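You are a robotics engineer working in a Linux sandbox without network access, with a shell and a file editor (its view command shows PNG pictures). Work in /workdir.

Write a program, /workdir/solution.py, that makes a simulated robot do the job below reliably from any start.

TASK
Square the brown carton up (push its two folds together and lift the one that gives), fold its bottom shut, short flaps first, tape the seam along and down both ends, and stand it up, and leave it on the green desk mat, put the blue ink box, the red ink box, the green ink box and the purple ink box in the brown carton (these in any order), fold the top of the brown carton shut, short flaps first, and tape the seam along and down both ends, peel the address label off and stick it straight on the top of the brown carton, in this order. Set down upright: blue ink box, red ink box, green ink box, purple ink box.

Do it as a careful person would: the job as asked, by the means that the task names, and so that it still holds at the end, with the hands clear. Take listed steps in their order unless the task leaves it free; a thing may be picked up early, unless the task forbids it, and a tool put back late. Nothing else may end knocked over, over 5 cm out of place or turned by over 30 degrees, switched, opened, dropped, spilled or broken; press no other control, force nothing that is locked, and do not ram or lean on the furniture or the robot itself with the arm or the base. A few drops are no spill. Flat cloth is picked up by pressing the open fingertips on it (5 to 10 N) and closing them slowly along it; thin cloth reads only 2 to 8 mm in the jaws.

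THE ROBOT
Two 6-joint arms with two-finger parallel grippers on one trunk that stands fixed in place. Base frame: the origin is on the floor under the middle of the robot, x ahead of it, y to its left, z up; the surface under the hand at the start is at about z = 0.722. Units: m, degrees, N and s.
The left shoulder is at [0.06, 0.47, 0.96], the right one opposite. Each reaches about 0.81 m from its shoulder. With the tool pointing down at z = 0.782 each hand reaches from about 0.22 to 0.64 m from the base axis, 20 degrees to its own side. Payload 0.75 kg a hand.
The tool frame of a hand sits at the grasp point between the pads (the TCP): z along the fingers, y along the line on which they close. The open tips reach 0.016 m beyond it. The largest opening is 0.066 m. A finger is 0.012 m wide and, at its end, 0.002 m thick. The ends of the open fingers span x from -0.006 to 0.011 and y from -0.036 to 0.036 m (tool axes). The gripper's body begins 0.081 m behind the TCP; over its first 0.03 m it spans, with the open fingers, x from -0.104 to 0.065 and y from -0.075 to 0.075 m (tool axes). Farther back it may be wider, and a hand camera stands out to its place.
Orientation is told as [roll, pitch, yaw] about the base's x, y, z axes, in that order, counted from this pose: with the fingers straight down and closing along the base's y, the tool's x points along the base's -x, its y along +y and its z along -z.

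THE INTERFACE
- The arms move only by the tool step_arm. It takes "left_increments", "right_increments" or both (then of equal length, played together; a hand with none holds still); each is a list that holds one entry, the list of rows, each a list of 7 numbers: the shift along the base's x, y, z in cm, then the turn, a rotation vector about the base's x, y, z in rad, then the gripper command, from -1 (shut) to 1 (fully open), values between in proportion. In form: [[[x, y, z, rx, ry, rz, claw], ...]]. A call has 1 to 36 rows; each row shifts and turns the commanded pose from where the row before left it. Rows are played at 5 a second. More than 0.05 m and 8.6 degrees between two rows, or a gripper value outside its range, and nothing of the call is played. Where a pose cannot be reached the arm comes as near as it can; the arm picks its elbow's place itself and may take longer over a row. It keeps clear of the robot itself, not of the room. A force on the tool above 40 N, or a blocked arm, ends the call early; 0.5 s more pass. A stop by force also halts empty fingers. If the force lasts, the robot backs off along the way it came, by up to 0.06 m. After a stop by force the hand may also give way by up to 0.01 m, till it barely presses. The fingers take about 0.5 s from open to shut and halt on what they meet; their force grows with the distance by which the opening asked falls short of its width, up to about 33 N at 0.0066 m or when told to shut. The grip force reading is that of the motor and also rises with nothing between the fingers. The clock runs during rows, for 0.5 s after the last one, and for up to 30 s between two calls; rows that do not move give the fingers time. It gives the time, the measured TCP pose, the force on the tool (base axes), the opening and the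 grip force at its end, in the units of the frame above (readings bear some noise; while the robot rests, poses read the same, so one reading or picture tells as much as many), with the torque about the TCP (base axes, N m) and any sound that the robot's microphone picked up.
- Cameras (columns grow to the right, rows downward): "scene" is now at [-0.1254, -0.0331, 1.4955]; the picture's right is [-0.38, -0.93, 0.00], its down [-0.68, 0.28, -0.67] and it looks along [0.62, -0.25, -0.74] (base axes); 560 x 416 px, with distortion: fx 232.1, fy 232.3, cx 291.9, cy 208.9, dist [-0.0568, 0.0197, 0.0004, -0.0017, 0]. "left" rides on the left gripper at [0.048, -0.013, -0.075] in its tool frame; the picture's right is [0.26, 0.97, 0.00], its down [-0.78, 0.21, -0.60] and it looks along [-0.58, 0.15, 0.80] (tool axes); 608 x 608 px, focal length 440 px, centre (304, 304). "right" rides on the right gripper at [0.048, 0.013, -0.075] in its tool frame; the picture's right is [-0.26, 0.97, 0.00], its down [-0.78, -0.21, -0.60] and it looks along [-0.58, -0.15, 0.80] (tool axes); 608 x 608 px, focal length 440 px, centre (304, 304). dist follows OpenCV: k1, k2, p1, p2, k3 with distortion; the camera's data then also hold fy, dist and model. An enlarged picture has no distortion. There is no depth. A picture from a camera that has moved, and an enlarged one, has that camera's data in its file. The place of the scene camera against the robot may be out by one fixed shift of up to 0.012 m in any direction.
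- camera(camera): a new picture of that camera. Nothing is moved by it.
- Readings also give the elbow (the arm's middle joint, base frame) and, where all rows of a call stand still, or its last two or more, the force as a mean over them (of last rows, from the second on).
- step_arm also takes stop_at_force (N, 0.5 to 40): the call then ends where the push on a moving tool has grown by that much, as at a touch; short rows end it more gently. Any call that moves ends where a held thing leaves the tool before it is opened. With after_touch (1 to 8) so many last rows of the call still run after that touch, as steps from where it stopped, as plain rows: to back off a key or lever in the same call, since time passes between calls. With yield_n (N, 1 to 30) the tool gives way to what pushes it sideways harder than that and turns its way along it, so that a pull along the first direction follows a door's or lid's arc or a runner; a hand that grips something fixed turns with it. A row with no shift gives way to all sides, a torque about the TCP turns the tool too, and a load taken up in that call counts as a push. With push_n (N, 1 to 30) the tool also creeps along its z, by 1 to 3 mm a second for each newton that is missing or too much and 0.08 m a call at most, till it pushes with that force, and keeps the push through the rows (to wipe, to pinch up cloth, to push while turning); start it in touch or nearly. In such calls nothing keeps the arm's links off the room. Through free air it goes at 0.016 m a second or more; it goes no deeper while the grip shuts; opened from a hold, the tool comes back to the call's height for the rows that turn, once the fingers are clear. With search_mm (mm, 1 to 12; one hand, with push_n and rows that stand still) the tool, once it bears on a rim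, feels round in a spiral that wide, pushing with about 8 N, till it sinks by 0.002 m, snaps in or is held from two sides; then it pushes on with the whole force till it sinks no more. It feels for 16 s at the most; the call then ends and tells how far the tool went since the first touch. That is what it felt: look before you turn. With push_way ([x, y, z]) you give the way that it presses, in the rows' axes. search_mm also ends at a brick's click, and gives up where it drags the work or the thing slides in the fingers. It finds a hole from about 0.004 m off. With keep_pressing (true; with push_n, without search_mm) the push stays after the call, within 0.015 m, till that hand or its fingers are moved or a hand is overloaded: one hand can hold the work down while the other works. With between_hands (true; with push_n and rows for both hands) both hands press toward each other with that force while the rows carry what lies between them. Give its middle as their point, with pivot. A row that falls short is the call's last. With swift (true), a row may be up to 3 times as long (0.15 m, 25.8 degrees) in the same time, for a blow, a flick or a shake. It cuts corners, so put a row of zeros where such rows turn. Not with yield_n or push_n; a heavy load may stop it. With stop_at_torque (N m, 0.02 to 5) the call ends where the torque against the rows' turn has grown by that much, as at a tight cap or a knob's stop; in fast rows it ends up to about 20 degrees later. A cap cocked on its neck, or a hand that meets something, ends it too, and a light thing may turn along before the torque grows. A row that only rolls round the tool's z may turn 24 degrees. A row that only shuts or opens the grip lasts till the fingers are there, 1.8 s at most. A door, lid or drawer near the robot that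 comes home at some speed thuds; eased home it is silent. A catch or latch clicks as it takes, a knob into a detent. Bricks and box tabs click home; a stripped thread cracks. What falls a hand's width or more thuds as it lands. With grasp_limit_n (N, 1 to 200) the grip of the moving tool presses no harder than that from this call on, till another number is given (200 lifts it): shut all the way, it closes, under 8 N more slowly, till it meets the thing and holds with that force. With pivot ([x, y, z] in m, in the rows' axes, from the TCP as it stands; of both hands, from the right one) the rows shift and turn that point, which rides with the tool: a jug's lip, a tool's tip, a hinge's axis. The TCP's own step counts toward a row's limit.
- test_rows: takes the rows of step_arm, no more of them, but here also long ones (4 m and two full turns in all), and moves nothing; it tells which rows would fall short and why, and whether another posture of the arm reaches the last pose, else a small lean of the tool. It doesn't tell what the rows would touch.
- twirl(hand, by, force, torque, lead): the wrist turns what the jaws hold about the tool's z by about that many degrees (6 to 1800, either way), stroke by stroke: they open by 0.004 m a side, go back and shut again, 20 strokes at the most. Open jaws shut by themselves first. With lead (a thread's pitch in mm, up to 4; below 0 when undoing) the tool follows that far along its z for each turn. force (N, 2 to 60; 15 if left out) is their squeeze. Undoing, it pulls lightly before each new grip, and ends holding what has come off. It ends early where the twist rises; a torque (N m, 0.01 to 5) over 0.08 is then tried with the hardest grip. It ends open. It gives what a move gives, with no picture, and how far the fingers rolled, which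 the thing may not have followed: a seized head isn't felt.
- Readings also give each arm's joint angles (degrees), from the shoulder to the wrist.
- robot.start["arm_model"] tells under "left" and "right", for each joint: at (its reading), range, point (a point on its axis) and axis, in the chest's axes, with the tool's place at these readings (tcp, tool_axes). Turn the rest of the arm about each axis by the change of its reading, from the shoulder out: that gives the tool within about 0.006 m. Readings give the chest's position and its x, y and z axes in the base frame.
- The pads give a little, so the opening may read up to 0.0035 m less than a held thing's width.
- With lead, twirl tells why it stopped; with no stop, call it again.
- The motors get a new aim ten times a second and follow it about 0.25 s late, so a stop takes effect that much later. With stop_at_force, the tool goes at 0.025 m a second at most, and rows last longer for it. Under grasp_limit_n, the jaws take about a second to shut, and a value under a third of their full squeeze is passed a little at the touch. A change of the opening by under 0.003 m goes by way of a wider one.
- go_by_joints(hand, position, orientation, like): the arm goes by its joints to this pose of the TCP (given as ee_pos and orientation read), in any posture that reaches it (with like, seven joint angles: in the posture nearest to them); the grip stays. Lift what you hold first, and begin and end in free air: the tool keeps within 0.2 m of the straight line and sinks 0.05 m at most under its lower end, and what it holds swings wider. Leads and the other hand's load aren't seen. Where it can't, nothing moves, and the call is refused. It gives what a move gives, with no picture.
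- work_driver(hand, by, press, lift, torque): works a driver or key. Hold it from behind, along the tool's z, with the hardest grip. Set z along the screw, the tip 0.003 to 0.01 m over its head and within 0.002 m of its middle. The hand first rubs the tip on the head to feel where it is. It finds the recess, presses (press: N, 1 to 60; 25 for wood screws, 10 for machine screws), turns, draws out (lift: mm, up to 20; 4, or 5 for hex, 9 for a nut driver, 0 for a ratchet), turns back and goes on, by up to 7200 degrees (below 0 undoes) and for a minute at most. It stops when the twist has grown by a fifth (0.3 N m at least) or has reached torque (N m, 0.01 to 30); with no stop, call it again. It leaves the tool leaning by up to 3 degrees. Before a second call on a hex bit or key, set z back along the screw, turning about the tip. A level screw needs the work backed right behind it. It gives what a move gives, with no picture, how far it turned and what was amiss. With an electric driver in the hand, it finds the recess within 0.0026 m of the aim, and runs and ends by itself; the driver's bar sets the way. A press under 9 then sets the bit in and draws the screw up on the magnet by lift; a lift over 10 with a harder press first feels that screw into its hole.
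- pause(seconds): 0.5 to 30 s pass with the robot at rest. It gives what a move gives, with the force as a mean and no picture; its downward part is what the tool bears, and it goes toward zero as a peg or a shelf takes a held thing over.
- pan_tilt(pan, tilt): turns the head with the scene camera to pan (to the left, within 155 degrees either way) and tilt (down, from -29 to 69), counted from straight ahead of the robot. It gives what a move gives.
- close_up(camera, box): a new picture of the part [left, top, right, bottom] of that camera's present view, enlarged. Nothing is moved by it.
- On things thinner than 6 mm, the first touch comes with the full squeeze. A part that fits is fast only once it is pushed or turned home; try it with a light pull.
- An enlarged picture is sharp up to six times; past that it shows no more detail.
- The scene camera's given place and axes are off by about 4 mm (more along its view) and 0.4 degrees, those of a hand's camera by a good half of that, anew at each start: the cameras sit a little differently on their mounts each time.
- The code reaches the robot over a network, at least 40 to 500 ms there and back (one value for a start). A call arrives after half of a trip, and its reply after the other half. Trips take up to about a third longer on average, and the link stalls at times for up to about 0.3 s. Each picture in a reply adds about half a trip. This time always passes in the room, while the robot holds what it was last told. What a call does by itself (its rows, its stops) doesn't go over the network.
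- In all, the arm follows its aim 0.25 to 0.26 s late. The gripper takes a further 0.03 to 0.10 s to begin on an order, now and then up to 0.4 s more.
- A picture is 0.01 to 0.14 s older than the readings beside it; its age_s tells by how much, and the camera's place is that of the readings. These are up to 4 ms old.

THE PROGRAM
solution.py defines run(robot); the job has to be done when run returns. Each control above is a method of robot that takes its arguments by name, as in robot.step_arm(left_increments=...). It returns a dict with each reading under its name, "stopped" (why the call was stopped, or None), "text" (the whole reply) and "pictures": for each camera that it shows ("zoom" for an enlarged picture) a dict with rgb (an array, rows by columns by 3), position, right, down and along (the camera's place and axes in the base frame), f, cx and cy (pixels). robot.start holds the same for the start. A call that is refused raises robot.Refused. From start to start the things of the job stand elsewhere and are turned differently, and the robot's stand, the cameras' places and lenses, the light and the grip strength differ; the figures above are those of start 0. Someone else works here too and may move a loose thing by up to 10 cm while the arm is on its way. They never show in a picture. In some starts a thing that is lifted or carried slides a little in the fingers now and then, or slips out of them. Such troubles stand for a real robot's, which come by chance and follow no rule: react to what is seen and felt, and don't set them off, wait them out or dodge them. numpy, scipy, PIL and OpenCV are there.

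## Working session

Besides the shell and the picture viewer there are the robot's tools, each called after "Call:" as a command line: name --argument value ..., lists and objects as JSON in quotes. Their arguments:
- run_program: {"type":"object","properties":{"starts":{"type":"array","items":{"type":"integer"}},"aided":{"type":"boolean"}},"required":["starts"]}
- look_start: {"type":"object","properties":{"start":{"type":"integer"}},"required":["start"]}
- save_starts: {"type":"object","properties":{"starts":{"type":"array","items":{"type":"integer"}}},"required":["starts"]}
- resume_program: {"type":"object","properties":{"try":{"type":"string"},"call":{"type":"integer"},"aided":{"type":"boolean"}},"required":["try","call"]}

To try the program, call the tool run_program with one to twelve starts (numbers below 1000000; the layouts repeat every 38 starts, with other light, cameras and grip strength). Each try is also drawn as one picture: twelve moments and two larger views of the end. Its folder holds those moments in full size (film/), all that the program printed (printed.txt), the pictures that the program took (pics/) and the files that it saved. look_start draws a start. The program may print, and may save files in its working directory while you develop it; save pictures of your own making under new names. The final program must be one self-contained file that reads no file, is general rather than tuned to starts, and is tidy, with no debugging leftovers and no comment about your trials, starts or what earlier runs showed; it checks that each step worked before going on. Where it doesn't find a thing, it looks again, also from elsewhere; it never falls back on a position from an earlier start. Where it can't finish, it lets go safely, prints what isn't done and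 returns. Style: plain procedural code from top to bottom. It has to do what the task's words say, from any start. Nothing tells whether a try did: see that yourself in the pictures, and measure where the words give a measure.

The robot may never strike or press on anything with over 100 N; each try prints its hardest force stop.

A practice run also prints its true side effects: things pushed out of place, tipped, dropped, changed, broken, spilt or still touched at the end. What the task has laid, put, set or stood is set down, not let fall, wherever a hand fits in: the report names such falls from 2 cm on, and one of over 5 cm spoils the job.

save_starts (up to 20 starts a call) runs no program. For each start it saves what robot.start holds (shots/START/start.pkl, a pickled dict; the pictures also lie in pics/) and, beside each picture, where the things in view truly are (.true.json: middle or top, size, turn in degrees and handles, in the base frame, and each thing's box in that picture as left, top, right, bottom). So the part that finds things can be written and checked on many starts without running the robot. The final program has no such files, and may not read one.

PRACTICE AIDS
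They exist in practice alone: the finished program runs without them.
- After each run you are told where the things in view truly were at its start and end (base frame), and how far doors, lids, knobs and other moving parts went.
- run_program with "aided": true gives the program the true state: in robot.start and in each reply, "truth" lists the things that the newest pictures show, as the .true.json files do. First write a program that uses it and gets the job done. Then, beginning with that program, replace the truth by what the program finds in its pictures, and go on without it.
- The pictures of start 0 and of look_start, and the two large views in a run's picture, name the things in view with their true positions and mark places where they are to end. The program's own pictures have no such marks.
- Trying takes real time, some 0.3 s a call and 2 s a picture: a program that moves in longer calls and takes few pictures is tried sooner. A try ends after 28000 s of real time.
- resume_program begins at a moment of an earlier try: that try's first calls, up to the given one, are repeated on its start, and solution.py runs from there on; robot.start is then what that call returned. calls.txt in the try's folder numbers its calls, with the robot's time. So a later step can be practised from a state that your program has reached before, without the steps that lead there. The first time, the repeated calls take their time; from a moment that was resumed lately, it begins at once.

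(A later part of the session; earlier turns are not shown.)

View /workdir/pics/m.png

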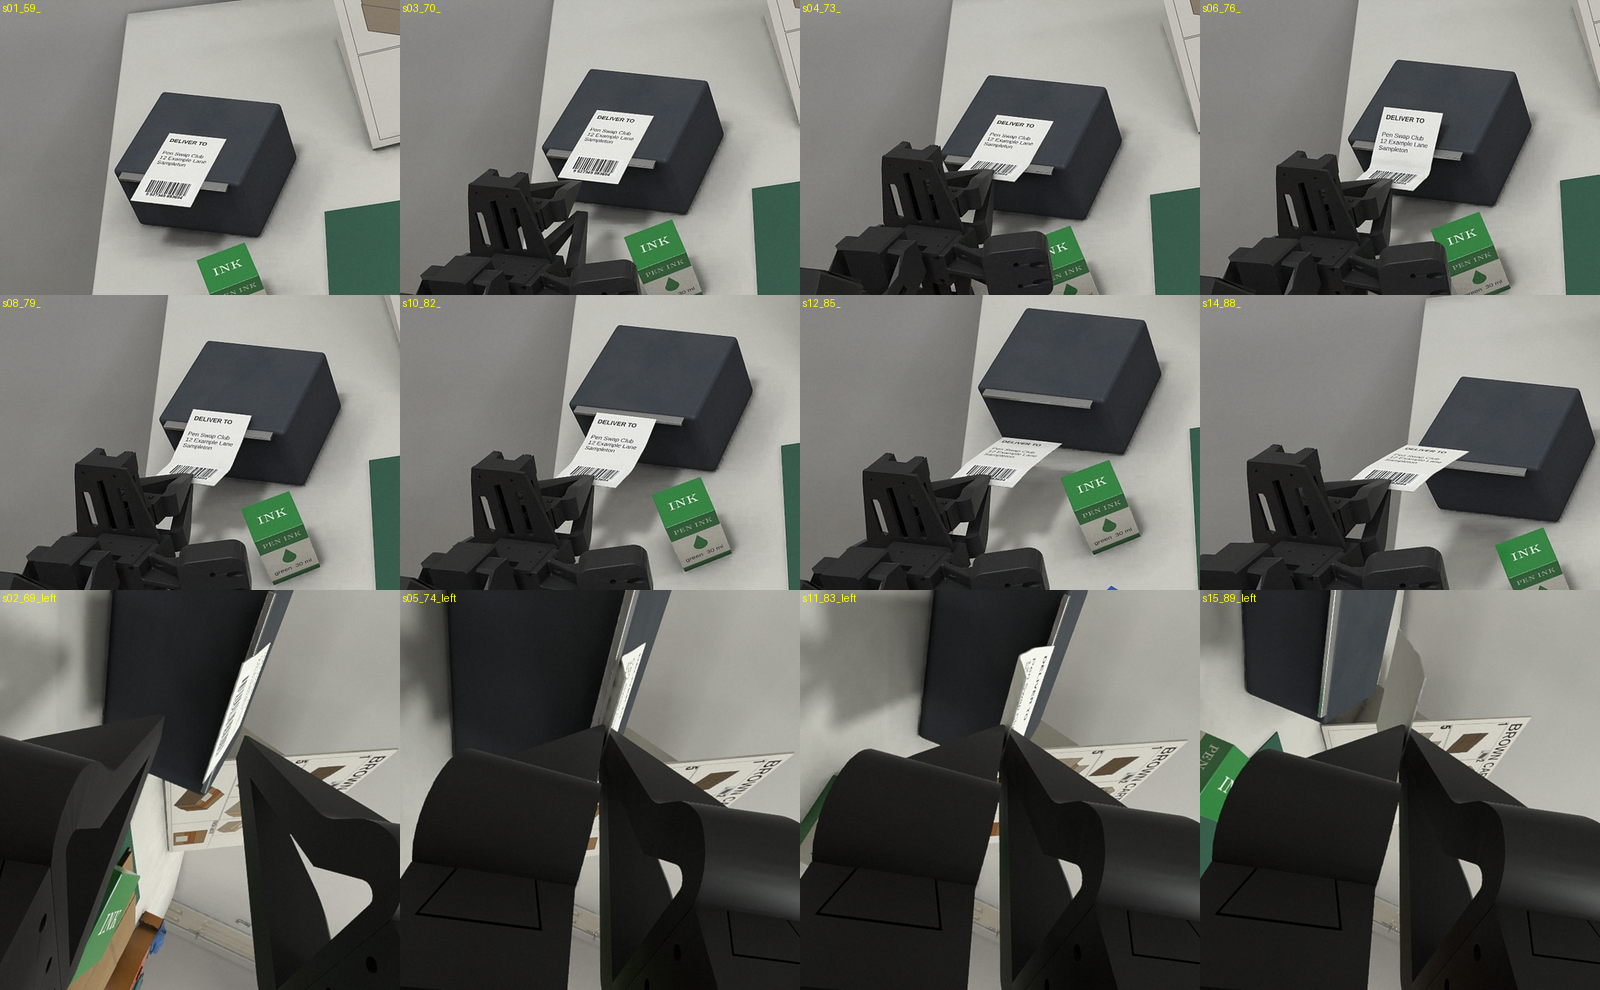

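```bash
cd /workdir && ls && wc -l src/*.py dev/*.py tools/*
```

```text
dev
pics
runs
shots
solution.py
src
start0
tools
  236 src/10_kin.py
  257 src/20_move.py
  270 src/30_see.py
  120 dev/harness.py
   49 dev/kin.py
  107 dev/lib0.py
    3 tools/build.py
   10 tools/crop.py
   27 tools/dry.py
   33 tools/k1.py
   33 tools/k2.py
   21 tools/k3.py
   11 tools/k4.py
   18 tools/k5.py
    1 tools/last.sh
   15 tools/mont.py
   20 tools/plot.py
   46 tools/pnp.py
   18 tools/summ.py
    6 tools/truth.py
    1 tools/v.sh
 1302 total
```

```bash
cd /workdir && cat src/10_kin.py src/20_move.py
```

```text
"""Set up a flat carton, tape its bottom, pack four ink boxes, tape its top and label it."""
from types import SimpleNamespace as Record

import cv2
import numpy as np
from scipy import ndimage
from scipy.optimize import least_squares
from scipy.spatial.transform import Rotation

HANDS = ("left", "right")
X, Y, Z = np.eye(3)
MAT_Z, TABLE_Z = 0.722, 0.720
MAT_SIZE = np.array([0.30, 0.40])

# All that is known at the moment: the robot, its newest readings, both arms and the things.
W = Record()


class Stuck(Exception):
    """A step could not be done."""


# ---------------------------------------------------------------- geometry

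def unit(v):
    v = np.asarray(v, float)
    return v / np.linalg.norm(v)


def dist(a, b):
    return float(np.linalg.norm(np.subtract(a, b)))


def cos(degrees):
    return np.cos(np.radians(degrees))


def sin(degrees):
    return np.sin(np.radians(degrees))


def wrap(angle, period=360.0):
    return (angle + period / 2) % period - period / 2


def heading(yaw):
    return np.array([cos(yaw), sin(yaw), 0.0])


def yaw_of(v):
    return float(np.degrees(np.arctan2(v[1], v[0])))


def from_rotvec(v):
    return cv2.Rodrigues(np.array(v, float))[0]


def to_rotvec(R):
    return Rotation.from_matrix(R).as_rotvec()


def turn(axis, degrees):
    return from_rotvec(unit(axis) * np.radians(degrees))


def angle_between(R1, R2):
    return float(np.degrees(np.arccos(np.clip((np.trace(R1.T @ R2) - 1) / 2, -1, 1))))


def frame(z, x=None, y=None):
    """Axes with the given z, and with x (or y) as near as can be to the given direction."""
    z = unit(z)
    x = unit(np.cross(y, z) if x is None else x - z * (z @ x))
    return np.column_stack([x, np.cross(z, x), z])


def leaning(yaw, lean, roll=0.0):
    """Tool axes: fingers down, then swung by lean toward yaw; at roll 0 the camera is below."""
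    return turn(Z, yaw) @ turn(Y, -lean) @ np.diag([-1.0, 1, -1]) @ turn(Z, roll)


# ---------------------------------------------------------------- arm model

SHOULDER = {"left": np.array([0.06, 0.47, 0.96]), "right": np.array([0.06, -0.47, 0.96])}
JOINT_SIGN = {"left": np.array([-1.0, 1, 1, -1, 1, -1]), "right": np.ones(6)}
JOINT_LOW = np.array([-175.0, -104, 14, -175, -105, -175])
JOINT_HIGH = np.array([175.0, 70, 178, 175, 126, 175])
UPPER_ARM, FOREARM, HAND_LENGTH, UPPER_ARM_RISE = 0.30584, 0.3, 0.1998, 78.78
JOINT_GIVE = np.array([0.72, 0.147, 0.12, 0.9, 0.5, 5.5])  # degrees per N m
TIP = 0.016
FLANGE_TO_TOOL = np.array([[0.0, 0, 1], [0, 1, 0], [-1, 0, 0]])
# Errors of an arm: six joint zeros, its foot's shift and tilt, two link lengths, camera mount.
ARM_ERROR_SPREAD = np.array([0.7, 0.7, 0.7, 2, 2, 2, 0.004, 0.004, 0.003, 0.006, 0.006, 0.001, 0.001,
                             0.003, 0.003, 0.003, 0.004, 0.004, 0.004])
NO_ERROR = np.zeros(len(ARM_ERROR_SPREAD))


def chain(hand, q, error=NO_ERROR):
    """Fingertip place, tool axes, joint axes and joint places at these joint angles."""
    q = q + error[:6]
    shoulder = SHOULDER[hand] + error[6:9]
    R1 = from_rotvec([error[9], error[10], 0]) @ turn(Z, q[0])
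    R3 = R1 @ turn(Y, q[1] + q[2] - 90)
    R4 = R3 @ turn(X, q[3])
    R = R4 @ turn(Y, q[4]) @ turn(X, q[5]) @ FLANGE_TO_TOOL
    rise = UPPER_ARM_RISE - q[1]
    elbow = shoulder + (UPPER_ARM + error[11]) * (R1 @ [cos(rise), 0, sin(rise)])
    wrist = elbow + (FOREARM + error[12]) * R3[:, 0]
    axes = np.array([R1[:, 2], R1[:, 1], R1[:, 1], R3[:, 0], R4[:, 1], R[:, 2]])
    places = np.array([shoulder, shoulder, elbow, wrist, wrist, wrist])
    return wrist + (HAND_LENGTH + TIP) * R[:, 2], R, axes, places


def postures(hand, p, R):
    """Both sets of joint angles that put the fingertips at p; none if that is out of reach."""
    error = W.arm[hand].error
    foot = from_rotvec([error[9], error[10], 0])
    wrist = foot.T @ (p - (HAND_LENGTH + TIP) * R[:, 2] - SHOULDER[hand] - error[6:9])
    a, b, c = UPPER_ARM + error[11], FOREARM + error[12], np.linalg.norm(wrist)
    if not 0.1 < c < a + b:
        return []
    line = np.degrees(np.arcsin(wrist[2] / c))
    upper = line + np.degrees(np.arccos((a * a + c * c - b * b) / (2 * a * c)))
    fore = line - np.degrees(np.arccos((b * b + c * c - a * a) / (2 * b * c)))
    q1, q2 = yaw_of(wrist), UPPER_ARM_RISE - upper
    M = (foot @ turn(Z, q1) @ turn(Y, -fore)).T @ R @ FLANGE_TO_TOOL.T
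    q4, q5, q6 = np.degrees([np.arctan2(M[1, 0], -M[2, 0]), np.arccos(np.clip(M[0, 0], -1, 1)),
                             np.arctan2(M[0, 1], M[0, 2])])
    return [wrap(np.array([q1, q2, 90 - q2 - fore, *wrist_angles]) - error[:6])
            for wrist_angles in ((q4, q5, q6), (q4 + 180, -q5, q6 + 180))]


def posture_near(hand, p, R, near):
    options = [near + wrap(q - near) for q in postures(hand, p, R)]
    return min(options, key=lambda q: np.abs(q - near).sum(), default=None)


def joint_room(q):
    """Degrees left to the nearest end of a joint."""
    return -99.0 if q is None else float(min((q - JOINT_LOW).min(), (JOINT_HIGH - q).min()))


def joint_lag(hand, q, way):
    """Degrees by which the joints rest off their command after moving that way (+1 or -1)."""
    p, R, axes, places = chain(hand, q)
    masses = [(0.8, p - 0.126 * R[:, 2] - 0.01 * R[:, 0], 6),
              (0.85, 0.35 * places[2] + 0.65 * places[3], 3),
              (0.8, 0.3 * places[1] + 0.7 * places[2], 2)]
    load = W.arm[hand].load
    if load:
        masses.append((load.mass, p + R @ load.centre, 6))
        p = p + R @ load.contact
    torque = np.zeros(6)
    for mass, centre, joints in masses:
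        lever = centre - places[:joints]
        torque[:joints] += 9.8 * mass * (lever[:, 0] * axes[:joints, 1] - lever[:, 1] * axes[:joints, 0])
    sag = np.array([0, 0.147, 0.12, 0.9, 0.45, 1.5]) * torque
    friction = np.array([0.08, 0.05, 0.05, 0.17, 0.22, 0.2])
    friction = friction + np.array([0, 0.095, 0.09, 0.2, 0.2, 0.5]) * np.abs(torque)
    pushed = JOINT_GIVE * (np.cross(p - places, W.arm[hand].push) * axes).sum(1)
    return sag - way * friction - pushed


# ---------------------------------------------------------------- clearance

def grid(xs, ys, zs, radius):
    return [(x, y, z, radius) for x in xs for y in ys for z in zs]


# Balls (x, y, z, radius) that cover the gripper's body, in tool axes from the fingertips.
BODY_BALLS = np.array(
    grid((-0.013, 0.013), np.linspace(-0.063, 0.063, 8), (-0.108, -0.122), 0.014)
    + grid((0.035, 0.053), (-0.011, 0.011), (-0.099,), 0.013)
    + grid((-0.098,), (-0.012, 0.012), (-0.125, -0.14), 0.018)
    + grid((-0.078, -0.05), (0,), (-0.138,), 0.024)
    + grid((-0.02,), (0,), (-0.125,), 0.026)
    + grid((0,), (0,), (-0.15, -0.18, -0.21), 0.034))


def finger_balls(gap):
    balls = []
    for back in np.linspace(0.003, 0.087, 15):
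        half = min(0.003 + 0.32 * back, 0.026)
        thick = min(0.4 * back, 0.023)
        middle = 0.0025 * (1 - back / 0.1)
        sides = [side * (gap / 2 + out) for side in (-1, 1) for out in (0.003, thick)]
        balls += grid((middle - half, middle + half), sides, (-back,), 0.003)
    return np.array(balls)


def arm_balls(hand, q, gap=None, load=True):
    """Balls that cover the forearm and the hand; the fingers only if their gap is given."""
    p, R, _, places = chain(hand, q, W.arm[hand].error)
    parts = [BODY_BALLS] if gap is None else [BODY_BALLS, finger_balls(gap)]
    if load and W.arm[hand].load:
        parts.append(W.arm[hand].load.balls)
    balls = np.vstack(parts)
    balls[:, :3] = p + balls[:, :3] @ R.T
    forearm = np.column_stack([np.linspace(places[2], places[3], 9), np.full(9, 0.042)])
    return np.vstack([balls, forearm])


def block(centre, axes, size):
    return Record(centre=np.array(centre, float), axes=axes, half=np.array(size) / 2)


def gap_to_blocks(balls, blocks):
    least = 1.0
    for b in blocks:
        beyond = np.abs((balls[:, :3] - b.centre) @ b.axes) - b.half
        outside = np.linalg.norm(np.maximum(beyond, 0), axis=1) + np.minimum(beyond.max(1), 0)
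        least = min(least, (outside - balls[:, 3]).min())
    return float(least)


def gap_between(a, b):
    square = (a[:, None, 0] - b[:, 0]) ** 2 + (a[:, None, 1] - b[:, 1]) ** 2 + (a[:, None, 2] - b[:, 2]) ** 2
    return float((np.sqrt(square) - a[:, 3:] - b[:, 3]).min())


def obstacles(*except_for):
    return [b for name, blocks in W.blocks.items() if name not in except_for for b in blocks]


def other(hand):
    return HANDS[hand == "left"]


def clearance(hand, q, gap=None, ignore=(), load=True):
    """Distance from the arm in that posture to the things about and to the other arm."""
    balls = arm_balls(hand, q, gap, load)
    least = gap_to_blocks(balls, obstacles(*ignore))
    if "arm" not in ignore:
        mate = W.arm[other(hand)]
        least = min(least, gap_between(balls, arm_balls(other(hand), mate.q, mate.gap)) - 0.01)
    return least
# ---------------------------------------------------------------- moving

OPEN = 0.066
PARKED = {"left": np.array([10.0, -20, 95, 0, 95, 0]), "right": np.array([-35.0, -20, 95, 0, 95, 0])}


def note(reply):
    W.reading = reply
    W.heard += (reply.get("heard") or "").replace(",", " ").split()
    return reply


def read_joints(hand):
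    return np.delete(W.reading[hand + "_joint angles"], 2) * JOINT_SIGN[hand]


def read_pose(hand):
    R = Rotation.from_euler("xyz", W.reading[hand + "_orientation"], degrees=True).as_matrix()
    return np.array(W.reading[hand + "_ee_pos"]), R @ np.diag([-1.0, 1, -1])


def where(hand):
    """The true place of the fingertips and the true tool axes."""
    return chain(hand, read_joints(hand), W.arm[hand].error)[:2]


def force(hand):
    return np.array(W.reading[hand + "_ft_force"])


def jaw_gap(hand):
    return W.reading[hand + "_finger_gap"]


def tcp_pose(hand, q):
    p, R = chain(hand, q)[:2]
    return p - TIP * R[:, 2], R


def adopt_measured(hand):
    arm = W.arm[hand]
    arm.command, arm.q, arm.trim = read_pose(hand), read_joints(hand), np.zeros(6)
    arm.p, arm.R = where(hand)


def row_to(hand, q, gap):
    """The row that brings the joints to q, with their lag allowed for."""
    arm = W.arm[hand]
    arm.way = np.clip(arm.way + (q - arm.q) / 0.25, -1, 1)
    p, R = tcp_pose(hand, q - joint_lag(hand, q, arm.way) + arm.trim)
    shift, spin = p - arm.command[0], to_rotvec(R @ arm.command[1].T)
    shift *= min(1, 0.0495 / (np.linalg.norm(shift) + 1e-9))
    spin *= min(1, 0.148 / (np.linalg.norm(spin) + 1e-9))
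    arm.command = arm.command[0] + shift, from_rotvec(spin) @ arm.command[1]
    arm.q, arm.gap = q, gap
    arm.p, arm.R = chain(hand, q, arm.error)[:2]
    return [float(v) for v in (*(100 * shift), *spin, np.clip(2 * gap / OPEN - 1, -1, 1))]


def play(steps, rest=0, **options):
    """Play lists of (joint angles, gap) for one or both hands; False if the robot stopped."""
    count = max(map(len, steps.values())) + rest
    for first in range(0, count, 36):
        span = range(first, min(first + 36, count))
        rows = {hand + "_increments": [[row_to(hand, *path[min(i, len(path) - 1)]) for i in span]]
                for hand, path in steps.items()}
        if note(W.robot.step_arm(**rows, **options))["stopped"]:
            for hand in steps:
                adopt_measured(hand)
            return False
    return True


def pose(p=None, R=None, gap=None):
    """A way point for the fingertips; what is left out stays as it is."""
    return Record(p=p, R=R, gap=gap)


def straight_steps(paths, speed, spin_speed, start=None):
    """Joint steps along straight lines through the way points; None if they cannot be reached."""
    now = start or {hand: W.arm[hand] for hand in paths}
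    now = {hand: Record(p=a.p, R=a.R, gap=a.gap, q=a.q) for hand, a in now.items()}
    steps = {hand: [] for hand in paths}
    for i in range(max(map(len, paths.values()))):
        ends, seconds = {}, 0.0
        for hand, path in paths.items():
            a, b = now[hand], path[min(i, len(path) - 1)]
            b = pose(*(old if new is None else new for old, new in zip((a.p, a.R, a.gap), (b.p, b.R, b.gap))))
            seconds = max(seconds, dist(a.p, b.p) / speed, angle_between(a.R, b.R) / spin_speed)
            ends[hand] = b
        count = max(1, int(np.ceil(5 * seconds - 0.01)))
        for hand, b in ends.items():
            a = now[hand]
            b.q, spin = a.q, to_rotvec(b.R @ a.R.T)
            for t in np.arange(1, count + 1) / count:
                b.q = posture_near(hand, a.p + t * (b.p - a.p), from_rotvec(t * spin) @ a.R, b.q)
                if joint_room(b.q) < 0:
                    return None
                steps[hand].append((b.q, a.gap + t * (b.gap - a.gap)))
        now = ends
    return steps


def move_both(paths, speed=0.1, spin_speed=30.0, rest=0, **options):
    steps = straight_steps(paths, speed, spin_speed)
    if steps is None:
        raise Stuck("a place is out of reach")
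    return play(steps, rest, **options)


def move(hand, *path, **options):
    return move_both({hand: path}, **options)


def shift(hand, by, **options):
    return move(hand, pose(W.arm[hand].p + by), **options)


def set_jaws(hand, gap, rest=3, **options):
    return play({hand: [(W.arm[hand].q, gap)]}, rest, **options)


def settle(*hands, within=0.0015):
    """In free air, trim the command until the fingertips are where they should be."""
    for _ in range(4):
        off = [h for h in hands
               if dist(where(h)[0], W.arm[h].p) > within or angle_between(where(h)[1], W.arm[h].R) > 1.0]
        if not off:
            return
        for hand in off:
            W.arm[hand].trim = W.arm[hand].trim + 0.9 * (W.arm[hand].q - read_joints(hand))
        play({hand: [(W.arm[hand].q, W.arm[hand].gap)] for hand in off}, rest=1)


def lean_in(hand, limit, share=0.8):
    """In touch with something, raise the push by what it takes to bring the fingertips to their aim."""
    arm = W.arm[hand]
    p, _, axes, places = chain(hand, arm.q)
    levers = np.cross(axes, p - places)
    give = levers.T @ np.diag(np.radians(JOINT_GIVE)) @ levers
    arm.push = arm.push + share * np.linalg.solve(give, arm.p - where(hand)[0])
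    arm.push *= min(1, limit / (np.linalg.norm(arm.push) + 1e-9))


def joint_steps(hand, corners, gap, speed):
    """Joint steps along straight lines in joint space, eased in and out."""
    steps, legs = [], []
    for a, b in zip(corners, corners[1:]):
        if a[4] * b[4] < 0:  # Through the stretched wrist only that one joint may move.
            straight, bend = a + (b - a) * a[4] / (a[4] - b[4]), np.eye(6)[4] * 9 * np.sign(a[4])
            legs += [(a, straight + bend), (straight + bend, straight - bend), (straight - bend, b)]
        else:
            legs.append((a, b))
    for a, b in legs:
        poses = [chain(hand, q)[:2] for q in np.linspace(a, b, 7)]
        pace = max(max(dist(p[0], q[0]) / speed, angle_between(p[1], q[1]) / (200 * speed))
                   for p, q in zip(poses, poses[1:]))
        count = int(max(30 * pace, np.abs(b - a).max() / 9)) + 1
        shares = np.cumsum([0.5] + [1.0] * count + [0.5])
        steps += [(a + (b - a) * t, gap) for t in shares / shares[-1]]
    return steps


def lifted(hand, q, height):
    """A posture with the same wrist angles and the wrist higher, and drawn in if need be."""
    rise = np.degrees(height / 0.45)
    return np.clip(q + [0, -1.3 * rise, 0.5 * rise, 0, 0.8 * rise * cos(q[3]), 0], JOINT_LOW + 2, JOINT_HIGH - 2)


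def plan_route(hand, goal, gap):
    """Corners of the shortest of a few routes in joint space that keeps clear of everything."""
    start = W.arm[hand].q
    routes = [[start, goal]]
    for height in (0.06, 0.13, 0.22):
        a, b = lifted(hand, start, height), lifted(hand, goal, height)
        routes += [[start, b, goal], [start, a, goal], [start, a, b, goal]]
    for height in (0.06, 0.13, 0.22):
        a, b = lifted(hand, start, height), lifted(hand, goal, height)
        aside = PARKED[hand][:3]
        routes.append([start, a, np.r_[aside, a[3:]], np.r_[aside, b[3:]], b, goal])
    ends = [(q, clearance(hand, q, gap)) for q in (start, goal)]
    best, best_lack = None, 1.0
    for route in routes:
        lack = 0.0
        for q, _ in joint_steps(hand, route, gap, 0.12):
            wanted = min([0.035] + [room - 0.002 + 0.001 * np.abs(q - end).max() for end, room in ends])
            lack = max(lack, wanted - clearance(hand, q, gap))
            if lack >= best_lack:
                break
        if lack < best_lack:
            best, best_lack = route, lack
        if lack == 0:
            break
    if best_lack > 0.03:
        raise Stuck("the %s arm finds no free way" % hand)
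    return best


def travel(hand, goal, gap=None, speed=0.18):
    """Go to these joint angles through free air."""
    gap = W.arm[hand].gap if gap is None else gap
    for _ in range(3):
        W.arm[hand].trim = np.zeros(6)
        went = play({hand: joint_steps(hand, plan_route(hand, goal, gap), gap, speed)})
        if not went and W.arm[hand].load:
            return False
        if went:
            if np.abs(read_joints(hand) - goal).max() > 4 or dist(where(hand)[0], W.arm[hand].p) > 0.015:
                go_by_joints(hand, goal)
            return True
    raise Stuck("the %s arm is blocked" % hand)


def go_by_joints(hand, q):
    """Let the robot take the arm to these joint angles, which also makes its command known."""
    arm = W.arm[hand]
    arm.way, arm.trim = np.clip((q - read_joints(hand)) / 2, -1, 1), np.zeros(6)
    p, R = tcp_pose(hand, q - joint_lag(hand, q, arm.way))
    angles = Rotation.from_matrix(R @ np.diag([-1.0, 1, -1])).as_euler("xyz", degrees=True)
    note(W.robot.go_by_joints(hand=hand, position=p.tolist(), orientation=angles.tolist(),
                              like=np.insert(q * JOINT_SIGN[hand], 2, 0).tolist()))
    arm.command, arm.q = (p, R), q
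    arm.p, arm.R = chain(hand, q, arm.error)[:2]
    if W.reading["stopped"]:
        adopt_measured(hand)


def posture_for(hand, *path):
    """The joint angles at the first way point from which the whole path goes best, or None."""
    best, best_score = None, -np.inf
    for q in postures(hand, path[0].p, path[0].R):
        start = {hand: Record(p=path[0].p, R=path[0].R, gap=0.0, q=q)}
        steps = straight_steps({hand: path}, 0.1, 30.0, start)
        if steps is None:
            continue
        angles = np.array([step[0] for step in steps[hand]])
        if np.abs(angles[:, 4]).min() < 10:
            continue
        wrist_room = min((angles - JOINT_LOW)[:, 3:].min(), (JOINT_HIGH - angles)[:, 3:].min())
        score = 20 * min(wrist_room, 12) - abs(q[3])
        if score > best_score:
            best, best_score = q, score
    return best


def approach(hand, *path, speed=0.18):
    """Travel to the first way point, in a posture from which the others can be reached."""
    q = posture_for(hand, *path)
    if q is None:
        raise Stuck("a place is out of the %s arm's reach" % hand)
    return travel(hand, q, path[0].gap, speed)


def park(*hands):
    for hand in hands:
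        if np.abs(W.arm[hand].q - PARKED[hand]).max() > 1:
            travel(hand, PARKED[hand])
```

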